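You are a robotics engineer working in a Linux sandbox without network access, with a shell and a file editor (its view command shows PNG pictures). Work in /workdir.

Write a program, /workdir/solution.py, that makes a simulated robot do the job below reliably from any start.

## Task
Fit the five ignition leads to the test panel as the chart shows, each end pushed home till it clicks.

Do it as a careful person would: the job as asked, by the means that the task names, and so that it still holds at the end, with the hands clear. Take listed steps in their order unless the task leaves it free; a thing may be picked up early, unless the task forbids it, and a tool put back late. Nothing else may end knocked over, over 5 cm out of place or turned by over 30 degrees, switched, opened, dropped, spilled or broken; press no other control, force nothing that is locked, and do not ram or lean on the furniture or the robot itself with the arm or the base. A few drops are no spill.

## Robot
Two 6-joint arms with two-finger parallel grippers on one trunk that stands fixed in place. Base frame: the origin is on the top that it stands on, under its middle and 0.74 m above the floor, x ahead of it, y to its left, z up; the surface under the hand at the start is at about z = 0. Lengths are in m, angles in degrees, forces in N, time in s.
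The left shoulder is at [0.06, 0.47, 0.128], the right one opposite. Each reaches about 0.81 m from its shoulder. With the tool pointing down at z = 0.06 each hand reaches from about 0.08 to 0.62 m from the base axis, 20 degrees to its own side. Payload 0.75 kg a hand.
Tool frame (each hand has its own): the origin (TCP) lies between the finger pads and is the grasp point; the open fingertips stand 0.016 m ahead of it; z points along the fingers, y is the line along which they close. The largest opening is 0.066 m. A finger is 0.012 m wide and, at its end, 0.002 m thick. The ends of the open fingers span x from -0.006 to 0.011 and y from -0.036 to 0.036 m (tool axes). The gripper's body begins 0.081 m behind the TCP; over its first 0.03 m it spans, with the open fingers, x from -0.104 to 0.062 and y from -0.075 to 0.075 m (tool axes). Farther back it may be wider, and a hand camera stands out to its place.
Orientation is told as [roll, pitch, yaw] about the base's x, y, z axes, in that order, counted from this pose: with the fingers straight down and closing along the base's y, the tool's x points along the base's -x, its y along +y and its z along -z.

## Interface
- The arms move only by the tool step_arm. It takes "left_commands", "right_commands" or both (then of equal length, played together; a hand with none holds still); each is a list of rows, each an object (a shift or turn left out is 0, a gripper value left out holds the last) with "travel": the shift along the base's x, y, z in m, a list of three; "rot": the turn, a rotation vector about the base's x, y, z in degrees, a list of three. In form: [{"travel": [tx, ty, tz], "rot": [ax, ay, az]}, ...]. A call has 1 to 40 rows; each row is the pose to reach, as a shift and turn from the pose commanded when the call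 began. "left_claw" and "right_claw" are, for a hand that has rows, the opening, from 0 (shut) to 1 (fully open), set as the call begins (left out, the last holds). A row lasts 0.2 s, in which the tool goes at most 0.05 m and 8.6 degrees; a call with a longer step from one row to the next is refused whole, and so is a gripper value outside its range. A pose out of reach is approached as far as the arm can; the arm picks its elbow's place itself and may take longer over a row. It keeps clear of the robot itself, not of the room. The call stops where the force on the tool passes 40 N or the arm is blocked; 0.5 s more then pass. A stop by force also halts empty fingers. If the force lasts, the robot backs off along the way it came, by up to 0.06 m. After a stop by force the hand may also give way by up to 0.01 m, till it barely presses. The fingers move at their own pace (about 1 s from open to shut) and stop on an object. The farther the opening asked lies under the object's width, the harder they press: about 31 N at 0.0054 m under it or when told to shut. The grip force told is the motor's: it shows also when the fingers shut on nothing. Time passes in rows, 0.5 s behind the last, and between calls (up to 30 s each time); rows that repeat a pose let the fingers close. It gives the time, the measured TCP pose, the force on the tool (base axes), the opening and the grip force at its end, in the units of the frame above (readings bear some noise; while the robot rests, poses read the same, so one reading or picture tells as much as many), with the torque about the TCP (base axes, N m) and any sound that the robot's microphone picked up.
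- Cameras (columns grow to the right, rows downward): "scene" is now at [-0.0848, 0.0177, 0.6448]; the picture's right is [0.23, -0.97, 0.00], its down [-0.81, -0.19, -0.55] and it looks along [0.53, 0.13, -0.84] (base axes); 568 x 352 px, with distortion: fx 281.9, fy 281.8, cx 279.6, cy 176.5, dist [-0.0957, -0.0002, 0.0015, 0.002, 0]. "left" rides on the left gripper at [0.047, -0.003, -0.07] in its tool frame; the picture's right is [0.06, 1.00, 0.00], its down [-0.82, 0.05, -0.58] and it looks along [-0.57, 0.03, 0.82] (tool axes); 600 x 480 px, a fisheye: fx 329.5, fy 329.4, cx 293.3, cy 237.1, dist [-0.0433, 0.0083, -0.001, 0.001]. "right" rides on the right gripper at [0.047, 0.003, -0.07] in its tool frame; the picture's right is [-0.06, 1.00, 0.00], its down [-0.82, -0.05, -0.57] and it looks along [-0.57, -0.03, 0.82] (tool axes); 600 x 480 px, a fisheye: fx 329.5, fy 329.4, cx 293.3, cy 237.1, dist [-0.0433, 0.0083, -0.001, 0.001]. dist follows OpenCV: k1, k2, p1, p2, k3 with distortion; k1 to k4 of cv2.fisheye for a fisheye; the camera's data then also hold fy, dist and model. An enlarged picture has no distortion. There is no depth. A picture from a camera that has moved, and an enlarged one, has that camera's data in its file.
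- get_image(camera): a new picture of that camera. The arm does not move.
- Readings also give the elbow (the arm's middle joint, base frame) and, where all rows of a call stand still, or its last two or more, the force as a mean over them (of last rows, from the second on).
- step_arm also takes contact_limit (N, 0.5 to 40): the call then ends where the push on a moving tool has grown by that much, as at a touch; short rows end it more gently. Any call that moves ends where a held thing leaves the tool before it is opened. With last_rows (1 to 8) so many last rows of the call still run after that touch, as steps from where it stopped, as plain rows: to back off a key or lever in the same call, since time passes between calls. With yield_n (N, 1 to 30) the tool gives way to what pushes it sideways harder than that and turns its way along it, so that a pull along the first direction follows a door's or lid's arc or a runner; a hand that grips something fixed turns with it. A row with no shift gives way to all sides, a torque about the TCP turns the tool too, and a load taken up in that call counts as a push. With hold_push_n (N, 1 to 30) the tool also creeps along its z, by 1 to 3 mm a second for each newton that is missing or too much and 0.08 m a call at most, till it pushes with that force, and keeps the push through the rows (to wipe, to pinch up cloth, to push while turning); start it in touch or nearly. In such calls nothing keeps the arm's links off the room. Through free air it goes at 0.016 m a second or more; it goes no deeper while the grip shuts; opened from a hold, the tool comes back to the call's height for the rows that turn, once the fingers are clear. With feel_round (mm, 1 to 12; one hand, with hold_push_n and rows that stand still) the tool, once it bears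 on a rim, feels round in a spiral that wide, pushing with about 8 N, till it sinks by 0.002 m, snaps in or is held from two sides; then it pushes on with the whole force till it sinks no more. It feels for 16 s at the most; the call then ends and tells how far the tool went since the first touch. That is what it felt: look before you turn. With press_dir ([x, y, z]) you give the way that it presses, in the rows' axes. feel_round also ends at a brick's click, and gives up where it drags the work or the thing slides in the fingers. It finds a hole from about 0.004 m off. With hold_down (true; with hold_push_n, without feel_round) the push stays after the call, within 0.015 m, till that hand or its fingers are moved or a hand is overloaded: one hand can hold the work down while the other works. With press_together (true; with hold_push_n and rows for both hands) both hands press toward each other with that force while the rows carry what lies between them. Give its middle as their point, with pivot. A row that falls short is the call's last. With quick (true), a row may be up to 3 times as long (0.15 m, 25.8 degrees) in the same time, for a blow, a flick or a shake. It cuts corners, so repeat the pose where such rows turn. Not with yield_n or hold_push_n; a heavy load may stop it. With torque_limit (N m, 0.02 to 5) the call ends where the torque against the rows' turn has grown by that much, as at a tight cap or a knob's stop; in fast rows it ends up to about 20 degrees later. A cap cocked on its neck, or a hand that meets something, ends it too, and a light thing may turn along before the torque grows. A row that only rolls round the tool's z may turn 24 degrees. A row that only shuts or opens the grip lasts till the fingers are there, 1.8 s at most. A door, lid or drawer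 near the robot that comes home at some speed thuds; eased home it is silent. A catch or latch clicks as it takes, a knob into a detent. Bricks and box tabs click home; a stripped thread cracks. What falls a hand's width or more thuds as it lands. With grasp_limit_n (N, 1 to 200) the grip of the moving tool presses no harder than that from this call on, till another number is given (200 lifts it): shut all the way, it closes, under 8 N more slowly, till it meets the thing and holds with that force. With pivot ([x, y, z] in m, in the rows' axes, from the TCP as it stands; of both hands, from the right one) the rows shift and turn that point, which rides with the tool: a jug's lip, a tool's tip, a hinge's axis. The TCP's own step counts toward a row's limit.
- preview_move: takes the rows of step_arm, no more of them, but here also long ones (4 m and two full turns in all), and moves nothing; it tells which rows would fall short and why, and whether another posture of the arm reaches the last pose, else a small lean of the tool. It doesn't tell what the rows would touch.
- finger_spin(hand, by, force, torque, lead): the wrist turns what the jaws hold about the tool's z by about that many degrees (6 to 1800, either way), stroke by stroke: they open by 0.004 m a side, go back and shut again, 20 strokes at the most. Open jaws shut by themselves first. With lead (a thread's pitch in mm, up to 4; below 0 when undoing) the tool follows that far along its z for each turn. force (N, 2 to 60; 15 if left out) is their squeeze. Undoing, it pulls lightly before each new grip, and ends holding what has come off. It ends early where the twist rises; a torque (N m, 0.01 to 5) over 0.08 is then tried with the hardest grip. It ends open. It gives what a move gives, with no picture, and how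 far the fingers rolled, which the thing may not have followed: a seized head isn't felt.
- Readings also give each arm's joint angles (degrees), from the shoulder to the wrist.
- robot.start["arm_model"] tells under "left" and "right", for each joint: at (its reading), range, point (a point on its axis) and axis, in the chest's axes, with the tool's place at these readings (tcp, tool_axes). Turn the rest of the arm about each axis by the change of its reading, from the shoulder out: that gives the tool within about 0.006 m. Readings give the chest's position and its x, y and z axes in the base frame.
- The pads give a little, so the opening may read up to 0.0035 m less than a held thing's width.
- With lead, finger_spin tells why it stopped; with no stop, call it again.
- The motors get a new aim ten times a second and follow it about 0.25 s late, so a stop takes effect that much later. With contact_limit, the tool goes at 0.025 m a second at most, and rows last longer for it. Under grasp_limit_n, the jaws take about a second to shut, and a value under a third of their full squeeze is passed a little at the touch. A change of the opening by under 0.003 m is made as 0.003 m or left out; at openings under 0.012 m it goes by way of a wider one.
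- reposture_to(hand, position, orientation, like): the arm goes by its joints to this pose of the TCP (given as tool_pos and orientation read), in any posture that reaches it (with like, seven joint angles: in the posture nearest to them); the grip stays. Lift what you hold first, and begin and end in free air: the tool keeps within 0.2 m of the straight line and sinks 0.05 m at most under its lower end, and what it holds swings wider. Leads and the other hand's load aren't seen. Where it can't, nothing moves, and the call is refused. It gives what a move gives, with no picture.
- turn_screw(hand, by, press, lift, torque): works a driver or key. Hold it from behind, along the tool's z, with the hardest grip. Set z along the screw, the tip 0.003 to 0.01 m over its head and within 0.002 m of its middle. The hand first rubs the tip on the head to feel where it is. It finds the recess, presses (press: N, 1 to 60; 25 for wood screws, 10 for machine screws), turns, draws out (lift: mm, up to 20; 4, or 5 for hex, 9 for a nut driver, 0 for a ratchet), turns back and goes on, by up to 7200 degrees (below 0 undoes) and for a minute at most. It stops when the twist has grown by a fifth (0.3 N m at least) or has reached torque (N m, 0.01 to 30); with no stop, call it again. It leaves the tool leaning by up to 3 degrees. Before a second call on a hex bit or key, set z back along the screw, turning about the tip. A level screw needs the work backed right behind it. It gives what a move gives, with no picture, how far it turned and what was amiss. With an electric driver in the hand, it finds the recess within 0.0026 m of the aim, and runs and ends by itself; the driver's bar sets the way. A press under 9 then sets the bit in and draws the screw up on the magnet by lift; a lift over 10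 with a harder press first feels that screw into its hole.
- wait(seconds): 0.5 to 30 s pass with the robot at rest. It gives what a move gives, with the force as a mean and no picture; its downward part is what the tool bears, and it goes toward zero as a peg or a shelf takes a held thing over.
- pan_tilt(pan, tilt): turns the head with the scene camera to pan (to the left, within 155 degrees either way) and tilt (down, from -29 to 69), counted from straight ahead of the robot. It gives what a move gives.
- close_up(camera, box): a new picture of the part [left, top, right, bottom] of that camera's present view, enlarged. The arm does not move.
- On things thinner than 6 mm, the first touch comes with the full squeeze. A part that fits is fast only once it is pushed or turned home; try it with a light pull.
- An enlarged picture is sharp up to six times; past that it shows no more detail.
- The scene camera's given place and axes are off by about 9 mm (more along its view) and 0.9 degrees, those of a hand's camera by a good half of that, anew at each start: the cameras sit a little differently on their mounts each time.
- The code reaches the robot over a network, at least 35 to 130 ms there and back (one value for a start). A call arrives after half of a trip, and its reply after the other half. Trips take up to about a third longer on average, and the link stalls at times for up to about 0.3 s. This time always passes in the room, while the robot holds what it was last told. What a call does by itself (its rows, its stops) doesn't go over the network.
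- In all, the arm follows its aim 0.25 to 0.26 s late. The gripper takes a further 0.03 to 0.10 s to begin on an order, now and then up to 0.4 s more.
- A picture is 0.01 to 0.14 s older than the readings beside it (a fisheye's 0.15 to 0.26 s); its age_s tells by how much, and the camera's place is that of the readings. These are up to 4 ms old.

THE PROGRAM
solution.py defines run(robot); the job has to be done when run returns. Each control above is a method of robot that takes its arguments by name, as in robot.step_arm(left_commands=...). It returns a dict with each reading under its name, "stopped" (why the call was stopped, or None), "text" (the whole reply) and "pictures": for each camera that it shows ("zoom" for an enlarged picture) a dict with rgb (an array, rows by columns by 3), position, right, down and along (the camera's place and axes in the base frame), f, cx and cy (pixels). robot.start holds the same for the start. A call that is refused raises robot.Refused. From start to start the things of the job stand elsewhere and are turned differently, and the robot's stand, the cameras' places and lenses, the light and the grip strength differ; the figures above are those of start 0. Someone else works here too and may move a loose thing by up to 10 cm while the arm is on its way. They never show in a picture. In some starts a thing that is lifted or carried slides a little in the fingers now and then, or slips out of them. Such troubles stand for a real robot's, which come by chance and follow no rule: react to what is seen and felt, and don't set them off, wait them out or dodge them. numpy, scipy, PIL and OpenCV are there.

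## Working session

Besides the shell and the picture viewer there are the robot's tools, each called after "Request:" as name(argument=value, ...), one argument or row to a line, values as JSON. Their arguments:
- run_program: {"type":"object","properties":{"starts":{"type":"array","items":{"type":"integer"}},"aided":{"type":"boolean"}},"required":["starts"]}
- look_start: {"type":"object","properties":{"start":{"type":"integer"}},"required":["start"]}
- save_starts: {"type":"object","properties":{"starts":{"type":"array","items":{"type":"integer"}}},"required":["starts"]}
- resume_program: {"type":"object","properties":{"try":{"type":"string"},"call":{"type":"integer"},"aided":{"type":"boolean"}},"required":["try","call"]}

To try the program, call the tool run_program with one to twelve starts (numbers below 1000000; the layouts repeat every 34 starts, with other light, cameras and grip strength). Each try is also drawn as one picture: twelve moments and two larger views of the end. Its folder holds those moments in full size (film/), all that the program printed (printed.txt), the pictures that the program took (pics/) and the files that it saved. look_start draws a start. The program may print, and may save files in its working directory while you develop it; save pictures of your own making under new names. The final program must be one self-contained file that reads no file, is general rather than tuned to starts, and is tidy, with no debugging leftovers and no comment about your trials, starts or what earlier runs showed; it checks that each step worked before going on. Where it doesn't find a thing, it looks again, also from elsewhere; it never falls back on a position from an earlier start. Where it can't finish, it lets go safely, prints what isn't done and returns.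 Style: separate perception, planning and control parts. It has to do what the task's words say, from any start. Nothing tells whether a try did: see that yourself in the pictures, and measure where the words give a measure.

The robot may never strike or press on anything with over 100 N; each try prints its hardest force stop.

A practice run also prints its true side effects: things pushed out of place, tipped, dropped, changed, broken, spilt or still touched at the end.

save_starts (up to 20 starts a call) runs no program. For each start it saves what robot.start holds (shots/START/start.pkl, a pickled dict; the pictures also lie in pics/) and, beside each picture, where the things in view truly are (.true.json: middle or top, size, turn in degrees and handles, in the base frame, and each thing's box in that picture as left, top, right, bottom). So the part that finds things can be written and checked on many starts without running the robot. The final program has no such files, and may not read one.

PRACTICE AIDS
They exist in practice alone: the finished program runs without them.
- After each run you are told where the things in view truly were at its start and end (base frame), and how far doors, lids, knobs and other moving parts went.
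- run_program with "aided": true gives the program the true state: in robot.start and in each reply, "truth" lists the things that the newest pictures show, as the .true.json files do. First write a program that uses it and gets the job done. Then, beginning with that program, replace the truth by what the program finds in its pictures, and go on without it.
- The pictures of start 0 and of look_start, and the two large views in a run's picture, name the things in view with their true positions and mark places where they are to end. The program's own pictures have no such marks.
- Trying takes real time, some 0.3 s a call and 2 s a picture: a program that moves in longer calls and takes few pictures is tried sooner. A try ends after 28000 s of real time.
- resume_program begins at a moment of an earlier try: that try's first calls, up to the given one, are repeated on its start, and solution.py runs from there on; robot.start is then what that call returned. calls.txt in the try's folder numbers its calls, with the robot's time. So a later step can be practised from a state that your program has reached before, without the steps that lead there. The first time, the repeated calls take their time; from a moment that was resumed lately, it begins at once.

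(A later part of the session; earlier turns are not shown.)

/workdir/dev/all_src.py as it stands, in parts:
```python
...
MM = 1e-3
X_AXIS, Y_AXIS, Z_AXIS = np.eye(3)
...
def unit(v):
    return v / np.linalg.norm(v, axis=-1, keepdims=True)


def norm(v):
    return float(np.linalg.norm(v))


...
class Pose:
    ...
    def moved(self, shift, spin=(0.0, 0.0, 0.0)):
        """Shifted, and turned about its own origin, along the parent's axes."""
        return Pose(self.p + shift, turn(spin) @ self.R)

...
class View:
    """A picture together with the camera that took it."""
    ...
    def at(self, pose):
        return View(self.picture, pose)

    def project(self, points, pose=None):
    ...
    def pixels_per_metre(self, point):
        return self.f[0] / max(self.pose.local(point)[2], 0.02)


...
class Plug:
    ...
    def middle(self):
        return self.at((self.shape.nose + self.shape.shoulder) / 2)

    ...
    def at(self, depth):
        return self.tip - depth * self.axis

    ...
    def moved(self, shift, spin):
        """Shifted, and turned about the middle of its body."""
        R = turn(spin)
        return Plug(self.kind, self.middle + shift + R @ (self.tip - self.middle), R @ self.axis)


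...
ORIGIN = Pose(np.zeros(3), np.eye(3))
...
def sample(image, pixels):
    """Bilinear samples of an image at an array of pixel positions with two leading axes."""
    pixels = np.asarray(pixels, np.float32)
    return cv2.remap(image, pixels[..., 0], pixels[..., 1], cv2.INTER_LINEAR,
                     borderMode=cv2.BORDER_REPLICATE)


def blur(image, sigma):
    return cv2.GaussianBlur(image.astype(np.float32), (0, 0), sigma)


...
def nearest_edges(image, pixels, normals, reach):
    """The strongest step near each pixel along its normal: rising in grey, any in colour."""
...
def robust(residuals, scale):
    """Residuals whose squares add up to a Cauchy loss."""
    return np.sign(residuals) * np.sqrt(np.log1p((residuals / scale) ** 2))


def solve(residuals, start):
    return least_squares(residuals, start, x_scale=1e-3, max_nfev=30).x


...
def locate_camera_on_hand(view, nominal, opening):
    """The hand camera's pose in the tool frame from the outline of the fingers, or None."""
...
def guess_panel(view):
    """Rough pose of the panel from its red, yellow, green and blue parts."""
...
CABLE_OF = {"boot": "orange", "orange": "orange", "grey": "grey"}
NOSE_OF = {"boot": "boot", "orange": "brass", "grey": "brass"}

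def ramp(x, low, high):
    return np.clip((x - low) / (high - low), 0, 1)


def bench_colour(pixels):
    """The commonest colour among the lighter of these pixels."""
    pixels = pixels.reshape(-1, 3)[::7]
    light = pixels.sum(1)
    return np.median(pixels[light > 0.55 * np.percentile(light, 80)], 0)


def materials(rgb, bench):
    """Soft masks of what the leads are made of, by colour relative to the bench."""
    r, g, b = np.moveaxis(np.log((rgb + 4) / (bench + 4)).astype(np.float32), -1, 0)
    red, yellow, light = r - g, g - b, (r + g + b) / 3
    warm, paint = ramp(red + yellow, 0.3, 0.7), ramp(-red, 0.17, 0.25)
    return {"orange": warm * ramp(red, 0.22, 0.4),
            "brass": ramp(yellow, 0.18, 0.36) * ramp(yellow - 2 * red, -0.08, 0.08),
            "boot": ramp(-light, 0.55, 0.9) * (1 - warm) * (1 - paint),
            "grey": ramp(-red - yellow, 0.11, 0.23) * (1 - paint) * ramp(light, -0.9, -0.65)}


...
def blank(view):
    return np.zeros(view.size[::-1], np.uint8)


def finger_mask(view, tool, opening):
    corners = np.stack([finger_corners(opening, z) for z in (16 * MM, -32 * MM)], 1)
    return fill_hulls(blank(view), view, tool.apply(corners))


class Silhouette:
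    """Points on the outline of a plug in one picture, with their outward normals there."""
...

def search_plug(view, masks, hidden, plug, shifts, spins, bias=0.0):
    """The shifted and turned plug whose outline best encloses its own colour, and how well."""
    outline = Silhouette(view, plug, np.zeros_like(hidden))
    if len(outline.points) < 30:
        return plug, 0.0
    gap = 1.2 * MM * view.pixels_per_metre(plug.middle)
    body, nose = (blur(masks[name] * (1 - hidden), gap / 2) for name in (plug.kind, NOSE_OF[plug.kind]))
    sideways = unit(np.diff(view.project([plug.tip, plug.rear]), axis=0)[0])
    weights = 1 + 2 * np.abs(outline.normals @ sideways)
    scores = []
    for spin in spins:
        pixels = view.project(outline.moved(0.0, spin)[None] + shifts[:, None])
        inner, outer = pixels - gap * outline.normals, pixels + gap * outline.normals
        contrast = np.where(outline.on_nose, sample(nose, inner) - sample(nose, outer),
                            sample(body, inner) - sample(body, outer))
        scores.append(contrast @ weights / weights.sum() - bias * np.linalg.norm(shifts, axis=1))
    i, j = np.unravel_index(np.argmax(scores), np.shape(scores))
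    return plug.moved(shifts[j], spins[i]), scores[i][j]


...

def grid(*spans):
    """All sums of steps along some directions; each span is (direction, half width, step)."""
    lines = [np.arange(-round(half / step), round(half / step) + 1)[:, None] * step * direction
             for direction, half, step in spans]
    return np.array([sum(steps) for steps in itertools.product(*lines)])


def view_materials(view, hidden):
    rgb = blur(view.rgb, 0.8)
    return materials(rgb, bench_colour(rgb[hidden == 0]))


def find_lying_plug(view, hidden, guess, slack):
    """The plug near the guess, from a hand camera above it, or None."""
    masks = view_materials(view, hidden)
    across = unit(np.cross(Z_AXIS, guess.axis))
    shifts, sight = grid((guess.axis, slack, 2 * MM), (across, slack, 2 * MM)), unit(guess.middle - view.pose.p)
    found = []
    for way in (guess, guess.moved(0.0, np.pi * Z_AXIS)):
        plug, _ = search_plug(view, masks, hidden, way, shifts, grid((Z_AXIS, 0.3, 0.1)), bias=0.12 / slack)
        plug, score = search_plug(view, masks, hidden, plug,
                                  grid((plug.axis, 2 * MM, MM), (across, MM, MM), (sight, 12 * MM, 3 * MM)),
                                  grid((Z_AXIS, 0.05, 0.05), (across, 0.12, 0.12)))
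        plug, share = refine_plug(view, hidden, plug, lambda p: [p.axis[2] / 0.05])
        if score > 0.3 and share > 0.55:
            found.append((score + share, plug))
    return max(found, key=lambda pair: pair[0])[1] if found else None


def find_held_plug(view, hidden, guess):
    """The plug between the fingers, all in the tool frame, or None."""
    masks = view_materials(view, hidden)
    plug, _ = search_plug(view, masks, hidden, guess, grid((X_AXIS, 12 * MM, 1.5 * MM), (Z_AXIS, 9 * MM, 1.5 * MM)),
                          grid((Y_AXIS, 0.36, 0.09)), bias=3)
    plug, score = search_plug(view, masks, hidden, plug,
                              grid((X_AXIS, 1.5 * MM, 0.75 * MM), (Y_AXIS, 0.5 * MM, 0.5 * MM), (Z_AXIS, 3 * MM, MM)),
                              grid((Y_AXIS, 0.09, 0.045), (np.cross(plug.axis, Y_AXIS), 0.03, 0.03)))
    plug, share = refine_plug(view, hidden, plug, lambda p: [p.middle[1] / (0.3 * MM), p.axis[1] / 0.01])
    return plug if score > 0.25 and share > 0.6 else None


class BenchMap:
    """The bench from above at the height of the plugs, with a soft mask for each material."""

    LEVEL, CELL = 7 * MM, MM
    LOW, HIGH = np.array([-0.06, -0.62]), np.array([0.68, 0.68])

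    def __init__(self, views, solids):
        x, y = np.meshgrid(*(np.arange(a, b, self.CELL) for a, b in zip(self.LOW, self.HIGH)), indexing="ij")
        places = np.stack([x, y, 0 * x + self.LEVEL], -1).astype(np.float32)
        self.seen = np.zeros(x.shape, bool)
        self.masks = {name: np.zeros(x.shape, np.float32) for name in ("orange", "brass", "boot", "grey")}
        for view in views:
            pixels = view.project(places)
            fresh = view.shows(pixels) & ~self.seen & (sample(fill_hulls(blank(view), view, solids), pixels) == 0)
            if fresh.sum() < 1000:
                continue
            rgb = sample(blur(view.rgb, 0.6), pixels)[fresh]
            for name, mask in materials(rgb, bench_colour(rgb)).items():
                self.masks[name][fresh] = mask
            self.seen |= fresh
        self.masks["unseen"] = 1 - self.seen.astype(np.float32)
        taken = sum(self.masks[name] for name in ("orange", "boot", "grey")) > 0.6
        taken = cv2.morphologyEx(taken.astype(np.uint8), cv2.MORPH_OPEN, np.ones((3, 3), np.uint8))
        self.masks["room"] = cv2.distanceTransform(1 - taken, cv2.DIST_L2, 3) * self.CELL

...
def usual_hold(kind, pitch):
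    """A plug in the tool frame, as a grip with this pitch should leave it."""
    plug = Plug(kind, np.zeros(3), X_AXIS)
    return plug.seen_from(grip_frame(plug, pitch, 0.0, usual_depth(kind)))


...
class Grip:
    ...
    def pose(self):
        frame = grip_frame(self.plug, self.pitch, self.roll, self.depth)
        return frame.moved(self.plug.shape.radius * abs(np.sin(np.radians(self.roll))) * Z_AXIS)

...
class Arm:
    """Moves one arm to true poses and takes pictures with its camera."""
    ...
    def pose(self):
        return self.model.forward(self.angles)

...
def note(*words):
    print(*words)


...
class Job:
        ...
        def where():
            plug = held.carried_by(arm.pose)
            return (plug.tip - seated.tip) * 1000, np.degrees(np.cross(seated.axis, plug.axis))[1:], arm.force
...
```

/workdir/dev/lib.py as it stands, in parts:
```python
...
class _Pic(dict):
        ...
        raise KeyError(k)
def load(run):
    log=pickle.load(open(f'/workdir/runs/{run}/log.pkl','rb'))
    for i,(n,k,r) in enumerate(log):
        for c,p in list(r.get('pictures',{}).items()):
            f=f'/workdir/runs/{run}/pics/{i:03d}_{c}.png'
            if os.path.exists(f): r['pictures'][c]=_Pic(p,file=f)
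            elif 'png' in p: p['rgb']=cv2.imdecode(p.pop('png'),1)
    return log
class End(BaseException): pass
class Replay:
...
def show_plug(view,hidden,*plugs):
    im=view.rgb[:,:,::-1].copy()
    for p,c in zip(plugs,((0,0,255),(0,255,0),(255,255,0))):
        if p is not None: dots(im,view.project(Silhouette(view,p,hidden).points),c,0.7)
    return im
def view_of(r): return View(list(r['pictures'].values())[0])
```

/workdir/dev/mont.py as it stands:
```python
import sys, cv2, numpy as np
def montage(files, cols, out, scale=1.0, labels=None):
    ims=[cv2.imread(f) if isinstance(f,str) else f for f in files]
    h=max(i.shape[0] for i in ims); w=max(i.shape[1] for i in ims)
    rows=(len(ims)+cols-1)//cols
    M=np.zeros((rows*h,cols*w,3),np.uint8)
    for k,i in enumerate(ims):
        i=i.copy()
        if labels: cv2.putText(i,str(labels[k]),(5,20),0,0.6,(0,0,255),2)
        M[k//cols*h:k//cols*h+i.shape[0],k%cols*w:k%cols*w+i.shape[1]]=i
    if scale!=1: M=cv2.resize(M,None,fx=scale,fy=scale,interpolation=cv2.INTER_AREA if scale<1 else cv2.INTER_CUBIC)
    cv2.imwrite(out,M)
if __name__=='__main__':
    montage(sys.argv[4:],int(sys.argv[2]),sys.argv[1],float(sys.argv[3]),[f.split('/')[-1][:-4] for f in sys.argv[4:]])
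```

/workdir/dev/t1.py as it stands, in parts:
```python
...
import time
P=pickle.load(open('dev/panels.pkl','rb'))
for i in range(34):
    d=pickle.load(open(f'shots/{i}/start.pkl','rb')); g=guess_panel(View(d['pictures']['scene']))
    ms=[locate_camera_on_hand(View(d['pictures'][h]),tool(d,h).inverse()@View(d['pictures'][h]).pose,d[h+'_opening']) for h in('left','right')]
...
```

View /workdir/view/m1.png

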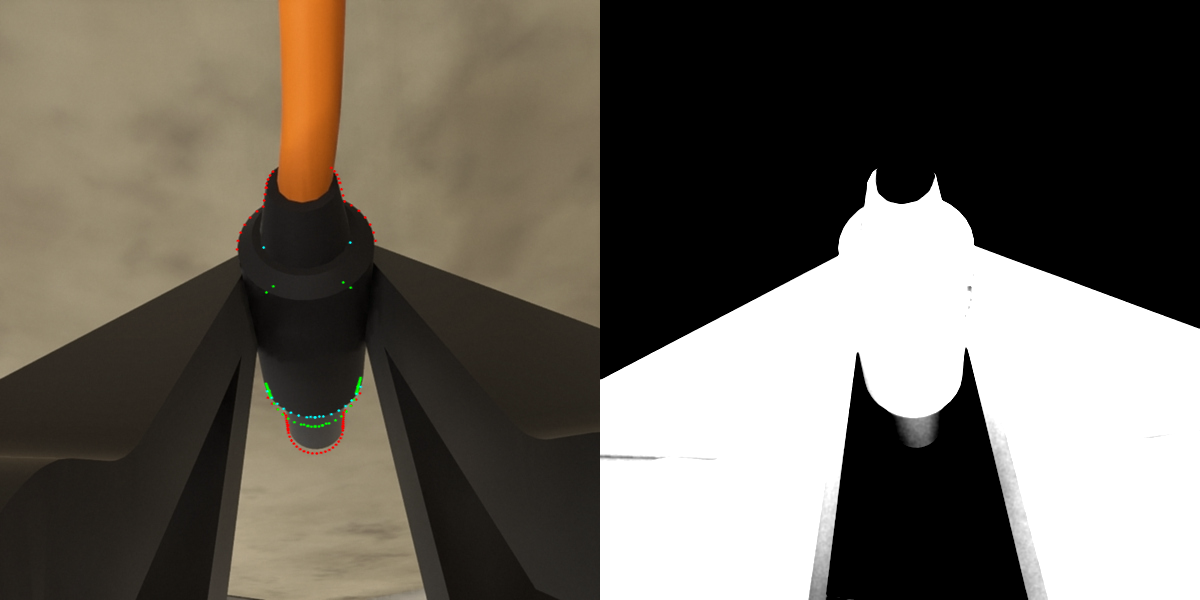

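```bash
cd /workdir && python - <<'E'
s=open('src/d_leads.py').read()
s=s.replace('''NOSE_OF = {"boot": "boot", "orange": "brass", "grey": "brass"}''','''NOSE_OF = {"boot": "nose", "orange": "brass", "grey": "brass"}''')
s=s.replace('''            "grey": ramp(''','''            "nose": ramp(-light, 0.35, 0.65) * (1 - warm) * (1 - paint),
            "grey": ramp(''')
s=s.replace('''for name in ("orange", "brass", "boot", "grey")}''','''for name in ("orange", "brass", "boot", "nose", "grey")}''')
old=s[s.index('def search_plug'):s.index('class BenchMap')]
new='''def grid(*spans):
    """All sums of steps along some directions; each span is (direction, half width, step)."""
    lines = [np.arange(-round(half / step), round(half / step) + 1)[:, None] * step * direction
             for direction, half, step in spans]
    return np.array([sum(steps) for steps in itertools.product(*lines)])


class PlugFinder:
    """Fits the outline of a plug to one picture, of which the hidden part tells nothing."""

    def __init__(self, view, hidden):
        self.view, self.hidden = view, hidden
        self.image = blur(view.rgb, 0.6)
        self.masks = materials(self.image, bench_colour(self.image[hidden == 0]))

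    def search(self, plug, shifts, spins, bias=0.0):
        """For each spin the shift at which the outline best encloses the plug's colour: (score, plug), best first."""
        gap = 1.2 * MM * self.view.pixels_per_metre(plug.middle)
        layers = blur(np.dstack([self.masks[plug.kind], self.masks[NOSE_OF[plug.kind]], 1 - self.hidden]), gap / 2)
        colours = blur(self.image, gap / 2)
        found = []
        for spin in spins:
            turned = plug.moved(0.0, spin)
            outline = Silhouette(self.view, turned, blank(self.view))
            if len(outline.points) < 30:
                continue
            pixels = self.view.project(outline.points[None] + shifts[:, None])
            sides = pixels - gap * outline.normals, pixels + gap * outline.normals
            inner, outer = (sample(layers, side) for side in sides)
            step = np.abs(sample(colours, sides[0]) - sample(colours, sides[1])).max(2)
            contrast = np.where(outline.on_nose, (inner - outer)[..., 1], (inner - outer)[..., 0])
            lengthwise = unit(np.diff(self.view.project([turned.tip, turned.rear]), axis=0)[0])
            weights = (1 + 2 * np.abs(outline.normals @ lengthwise)) * inner[..., 2] * outer[..., 2]
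            scores = np.sum(weights * (0.7 * contrast + 0.3 * ramp(step, 5, 35)), 1) / (weights.sum(1) + 40)
            scores -= bias * np.linalg.norm(shifts, axis=1)
            found.append((scores.max(), turned.moved(shifts[scores.argmax()], np.zeros(3))))
        return sorted(found, key=lambda pair: -pair[0]) or [(0.0, plug)]

    def refine(self, plug, doubts):
        """The share of the outline that fits the edges, and the plug so fitted; doubts(plug) adds what else is known."""
        scale = self.view.pixels_per_metre(plug.middle) * MM
        share = 0.0
        for reach in (1.2, 0.8, 0.5, 0.3):
            reach = max(round(2 * reach * scale) / 2, 2)
            outline = Silhouette(self.view, plug, self.hidden)
            if len(outline.points) < 30:
                return 0.0, plug
            edges, strength = nearest_edges(self.image, self.view.project(outline.points), outline.normals, reach)

            def misses(x):
                return np.sum((self.view.project(outline.moved(x[:3], x[3:])) - edges) * outline.normals, 1)

            x = solve(lambda x: np.r_[robust(misses(x), reach / 4) * np.minimum(strength / 15, 1),
                                      doubts(plug.moved(x[:3], x[3:])), x[3:] @ plug.axis * 100], np.zeros(6))
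            share = float(np.mean((np.abs(misses(x)) < 0.8) & (strength > 5)))
            plug = plug.moved(x[:3], x[3:])
        return share, plug

    def best(self, plugs, doubts):
        """Of these rough places the one that fits best once it is refined, or None if none fits well."""
        rated = []
        for share, plug in (self.refine(plug, doubts) for plug in plugs):
            score = self.search(plug, np.zeros((1, 3)), np.zeros((1, 3)))[0][0]
            rated.append((score + share, score, share, plug))
        _, score, share, plug = max(rated, key=lambda entry: entry[0])
        note("    fit", round(score, 2), round(share, 2))
        return plug if score > 0.3 and share > 0.55 else None

    def lying(self, guess, slack):
        """The plug on the bench near the guess, or None."""
        across, sight = unit(np.cross(Z_AXIS, guess.axis)), unit(guess.middle - self.view.pose.p)
        wide = grid((guess.axis, slack, 2 * MM), (across, slack, 2 * MM))
        fine = grid((guess.axis, 2 * MM, MM), (across, MM, MM), (sight, 12 * MM, 3 * MM))
        rough = [self.search(way, wide, grid((Z_AXIS, 0.3, 0.1)), bias=0.1 / slack)[0][1]
                 for way in (guess, guess.moved(0.0, np.pi * Z_AXIS))]
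        return self.best([self.search(plug, fine, grid((Z_AXIS, 0.05, 0.05), (across, 0.15, 0.15)))[0][1] for plug in rough],
                         lambda plug: [plug.axis[2] / 0.08])

    def held(self, guess):
        """The plug between the fingers, or None; the view and the plugs are in the tool frame."""
        found = self.search(guess, grid((X_AXIS, 12 * MM, MM), (Z_AXIS, 9 * MM, 1.5 * MM)), grid((Y_AXIS, 0.42, 0.07)), 4)
        return self.best([guess] + [plug for _, plug in found[:3]],
                         lambda plug: [plug.middle[1] / (0.3 * MM), plug.axis[1] / 0.01])

    def clutter(self, points):
        """How much of a cable or plug is seen at these points."""
        taken = np.minimum(self.masks["orange"] + self.masks["grey"] + self.masks["boot"], 1) * (1 - self.hidden)
        return sample(taken, self.view.project(points)[None])


'''
s=s.replace(old,new)
open('src/d_leads.py','w').write(s)
E
cat >> dev/t6.py <<'E'
E
cat > dev/t6.py <<'E'
import sys; sys.path.insert(0,'/workdir/dev')
from lib import *
import time
ims=[]
for run,idx in(('012_start0',[45,49,54,57,65,69,89]),('011_start0',[45,49,55,57])):
    log=load(run)
    arm=Arm(Replay(run),'right')
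    i=[i for i,(n,k,r) in enumerate(log) if k.get('camera')=='right'][0]
    arm.mount=locate_camera_on_hand(view_of(log[i][2]),arm.mount,0.036)
    for i in idx:
        V=view_of(log[i][2]).at(arm.mount); hid=finger_mask(V,ORIGIN,log[i-1][2]['right_opening']); g=usual_hold('boot' if i==89 else 'orange',26)
        t=time.time(); p=PlugFinder(V,hid).held(g)
        print(run,i,p and ((p.tip-g.tip)*1000,np.degrees(np.cross(g.axis,p.axis))),'%.2f'%(time.time()-t))
        ims.append(show_plug(V,hid,None,p)[100:500,150:450])
montage(ims,6,'view/m1.png')
E
python dev/t6.py
```

```text
    fit 0.45 0.49
012_start0 45 None 0.76
    fit 0.65 0.88
012_start0 49 (array([-1.25, -0.24,  0.07]), array([ 0.22, -1.89,  0.45])) 0.35
    fit 0.55 0.89
012_start0 54 (array([-0.91, -0.24, -0.4 ]), array([ 0.21, -1.63,  0.43])) 0.49
    fit 0.71 0.76
012_start0 57 (array([-3.1 ,  0.06, 13.84]), array([-0.14, 24.4 , -0.28])) 0.38
    fit 0.72 0.83
012_start0 65 (array([-0.33, -0.44,  8.45]), array([ 0.13, 24.03,  0.27])) 0.50
    fit 0.47 0.87
012_start0 69 (array([-0.55, -0.24, -0.55]), array([ 0.2 , -1.02,  0.41])) 0.56
    fit 0.66 0.97
012_start0 89 (array([-0.28,  0.15,  1.52]), array([-0.09,  0.19, -0.18])) 0.74
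    fit 0.53 0.35
011_start0 45 None 0.93
    fit 0.59 0.9
011_start0 49 (array([-2.04, -0.32,  0.67]), array([ 0.25, -0.98,  0.51])) 0.45
    fit 0.68 0.98
011_start0 55 (array([-1.95, -0.39,  0.67]), array([ 0.3 , -0.82,  0.61])) 0.45
    fit 0.54 0.96
011_start0 57 (array([-0.74, -0.45, -2.12]), array([ 0.33, -3.57,  0.68])) 0.50
```

View /workdir/view/m1.png

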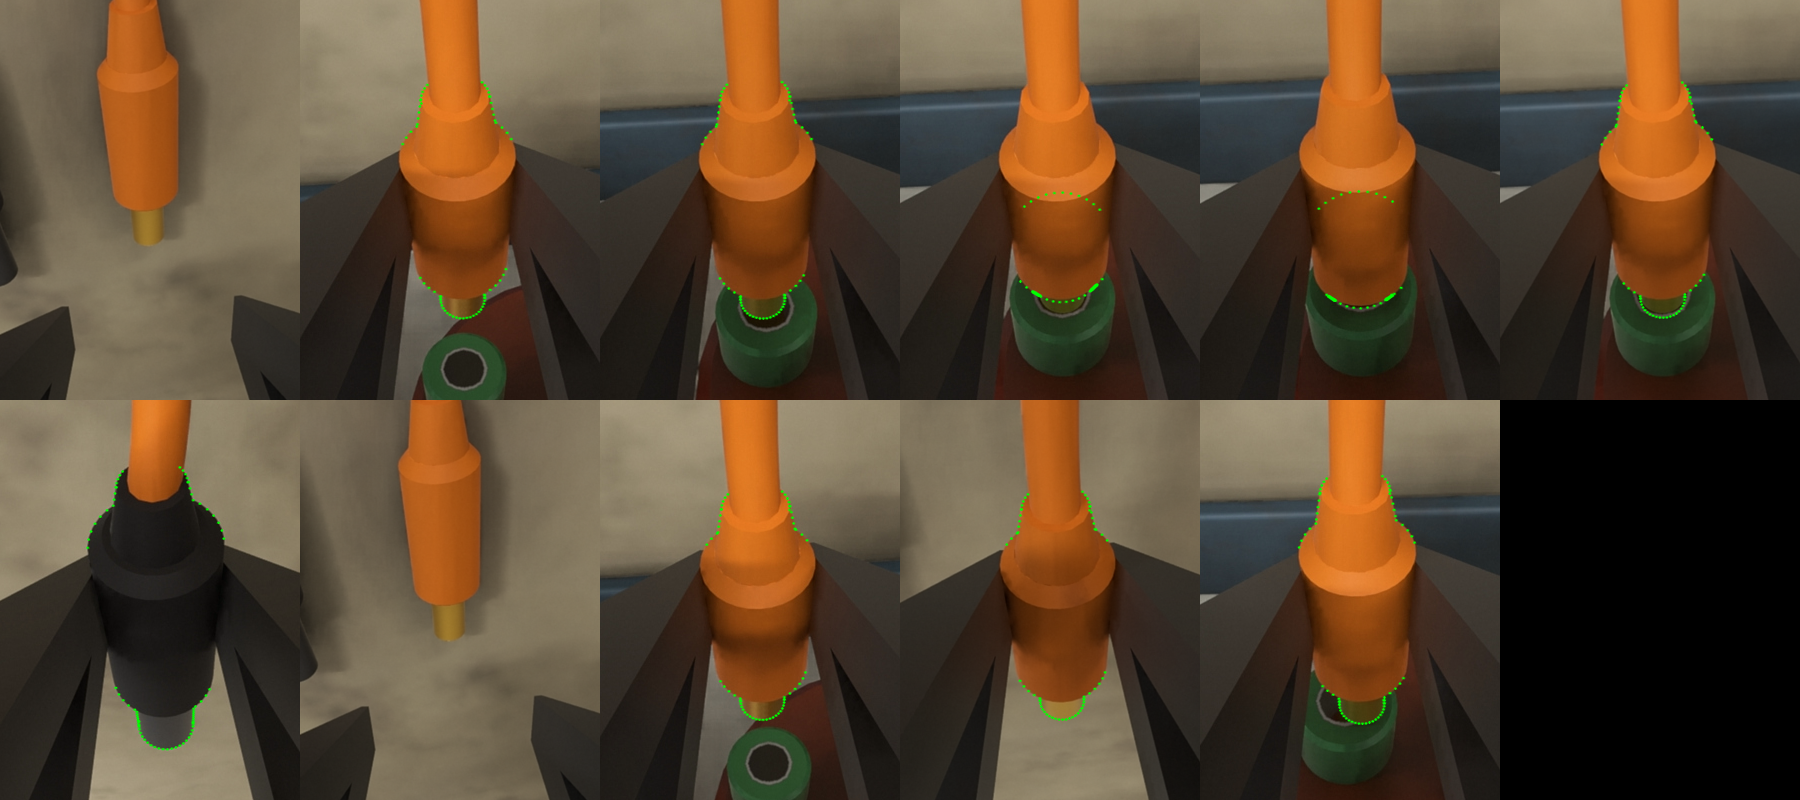

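```bash
cd /workdir && ls runs/012_start0/pics/*.png | xargs -n1 basename | tr '\n' ' '; echo; grep -n close_up runs/012_start0/calls.txt | cut -d' ' -f1 | tr '\n' ' '; python - <<'E'
import pickle
log=pickle.load(open('/workdir/runs/012_start0/log.pkl','rb'))
print([i for i,(n,k,r) in enumerate(log) if r.get('pictures')])
E
sed -n 1,12p runs/012_start0/calls.txt
```

```text
000_left.png 000_right.png 000_scene.png 005_scene.png 006_zoom.png 007_zoom.png 011_zoom.png 013_zoom.png 016_zoom.png 018_zoom.png 021_zoom.png 025_zoom.png 028_zoom.png 030_zoom.png 032_zoom.png 035_zoom.png 037_zoom.png 040_zoom.png 041_zoom.png 045_zoom.png 047_zoom.png 055_zoom.png 058_zoom.png 060_zoom.png 066_zoom.png 069_zoom.png 074_zoom.png 078_zoom.png 083_zoom.png 085_zoom.png 090_zoom.png 094_zoom.png 095_zoom.png 099_zoom.png 107_zoom.png 
5:5 6:6 9:9 11:11 13:13 15:15 17:17 20:20 22:22 24:24 26:26 28:28 30:30 32:32 33:33 36:36 38:38 45:45 47:47 49:49 54:54 57:57 61:61 65:65 69:69 71:71 75:75 78:78 79:79 82:82 89:89 [0, 4, 5, 6, 9, 11, 13, 15, 17, 20, 22, 24, 26, 28, 30, 32, 33, 36, 38, 45, 47, 49, 54, 57, 61, 65, 69, 71, 75, 78, 79, 82, 89]
1 4.2 s step_arm
2 8.6 s step_arm
3 9.9 s pan_tilt
4 9.9 s get_image
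5 10.1 s close_up
6 10.4 s close_up
7 16.2 s step_arm
8 17.8 s step_arm
9 17.9 s close_up
10 19.6 s step_arm
11 19.7 s close_up
12 22.0 s step_arm
```

```bash
cd /workdir && python - <<'E'
s=open('/workdir/dev/lib.py').read()
old=s[s.index('def load(run)'):s.index('class End')]
new='''def load(run):
    log=pickle.load(open(f'/workdir/runs/{run}/log.pkl','rb'))
    files=iter(sorted(f for f in glob.glob(f'/workdir/runs/{run}/pics/*.png') if '/000_' not in f))
    for i,(n,k,r) in enumerate(log):
        for c,p in list(r.get('pictures',{}).items()):
            if 'png' in p: p['rgb']=cv2.imdecode(p.pop('png'),1)
            elif 'rgb' not in p: r['pictures'][c]=_Pic(p,file=next(files) if i else f'/workdir/runs/{run}/pics/000_{c}.png')
    return log
'''
open('/workdir/dev/lib.py','w').write(s.replace(old,new))
s=open('src/d_leads.py').read()
s=s.replace("share = float(np.mean((np.abs(misses(x)) < 0.8) & (strength > 5)))","share = np.sum((np.abs(misses(x)) < 0.8) & (strength > 5)) / max(len(edges), 60)")
s=s.replace('''    def best(self, plugs, doubts):
        """Of these rough places the one that fits best once it is refined, or None if none fits well."""
        rated = []
        for share, plug in (self.refine(plug, doubts) for plug in plugs):
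            score = self.search(plug, np.zeros((1, 3)), np.zeros((1, 3)))[0][0]
            rated.append((score + share, score, share, plug))''','''    def best(self, plugs, doubts, unlikely=lambda plug: 0.0):
        """Of these rough places the one that fits best once it is refined, or None if none fits well."""
        rated = []
        for share, plug in (self.refine(plug, doubts) for plug in plugs):
            score = self.search(plug, np.zeros((1, 3)), np.zeros((1, 3)))[0][0]
            rated.append((score + share - unlikely(plug), score, share, plug))''')
s=s.replace('''                         lambda plug: [plug.middle[1] / (0.3 * MM), plug.axis[1] / 0.01])
''','''                         lambda plug: [plug.middle[1] / (0.3 * MM), plug.axis[1] / 0.01],
                         lambda plug: norm(plug.axis - guess.axis) + 10 * norm(plug.middle - guess.middle))
''')
open('src/d_leads.py','w').write(s)
E
python dev/t6.py
```

```text
    fit 0.69 0.95
012_start0 45 (array([-1.09, -0.29, -0.04]), array([ 0.25, -1.64,  0.51])) 0.32
    fit 0.65 0.88
012_start0 49 (array([-1.25, -0.24,  0.07]), array([ 0.22, -1.89,  0.45])) 0.33
    fit 0.55 0.89
012_start0 54 (array([-0.91, -0.24, -0.4 ]), array([ 0.21, -1.63,  0.43])) 0.36
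    fit 0.48 0.84
012_start0 57 (array([-0.52, -0.24, -0.58]), array([ 0.2 , -0.96,  0.41])) 0.36
    fit 0.72 0.83
012_start0 65 (array([-0.33, -0.44,  8.45]), array([ 0.13, 24.03,  0.27])) 0.56
    fit 0.72 0.86
012_start0 69 (array([ 0.11, -0.21,  6.74]), array([ 0.01, 23.61,  0.02])) 0.65
    fit 0.66 0.97
012_start0 89 (array([-0.28,  0.15,  1.51]), array([-0.09,  0.19, -0.18])) 0.34
    fit 0.68 0.98
011_start0 45 (array([-1.94, -0.39,  0.67]), array([ 0.29, -0.81,  0.6 ])) 0.36
    fit 0.59 0.9
011_start0 49 (array([-2.04, -0.32,  0.67]), array([ 0.25, -0.98,  0.51])) 0.35
    fit 0.55 0.92
011_start0 55 (array([-1.58, -0.34,  0.1 ]), array([ 0.25, -0.63,  0.51])) 0.46
    fit 0.54 0.96
011_start0 57 (array([-0.74, -0.45, -2.12]), array([ 0.33, -3.57,  0.68])) 0.35
```

```bash
cd /workdir && cat > dev/lay.py <<'E'
import sys; sys.path.insert(0,'/workdir/dev')
from lib import *
ims=[]
for i in range(34):
    d=pickle.load(open(f'shots/{i}/start.pkl','rb')); v=View(d['pictures']['scene']); P=pickle.load(open('dev/panels.pkl','rb'))[i]
    panel=guess_panel(v)
    x,y=np.meshgrid(np.arange(0.66,0.02,-0.003),np.arange(0.62,-0.6,-0.003),indexing='ij')
    im=sample(v.rgb,v.project(np.stack([x,y,0*x+0.005],-1)))[:,:,::-1].copy()
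    def px(p): return (int((0.62-p[1])/0.003),int((0.66-p[0])/0.003))
    T=[t for f in glob.glob(f'shots/{i}/pics/*.true.json') for t in (lambda j:j if isinstance(j,list) else j.get('things',j))(json.load(open(f)))]
    for t in T:
        if t['name'].endswith(('plug','boot')): cv2.circle(im,px(t['centre']),4,(0,0,0) if 'boot' in t['name'] else (255,255,255) if 'grey' in t['name'] else (0,100,255),-1)
    cv2.rectangle(im,px(panel.p+[0,0.21,0]),px(panel.p+[-0.2,-0.088,0]),(255,0,0),1); cv2.putText(im,str(i),(5,20),0,0.7,(0,0,255),2)
    ims.append(im)
montage(ims,5,'view/m1.png',0.95)
E
python dev/lay.py
```

```text
(no output)
```

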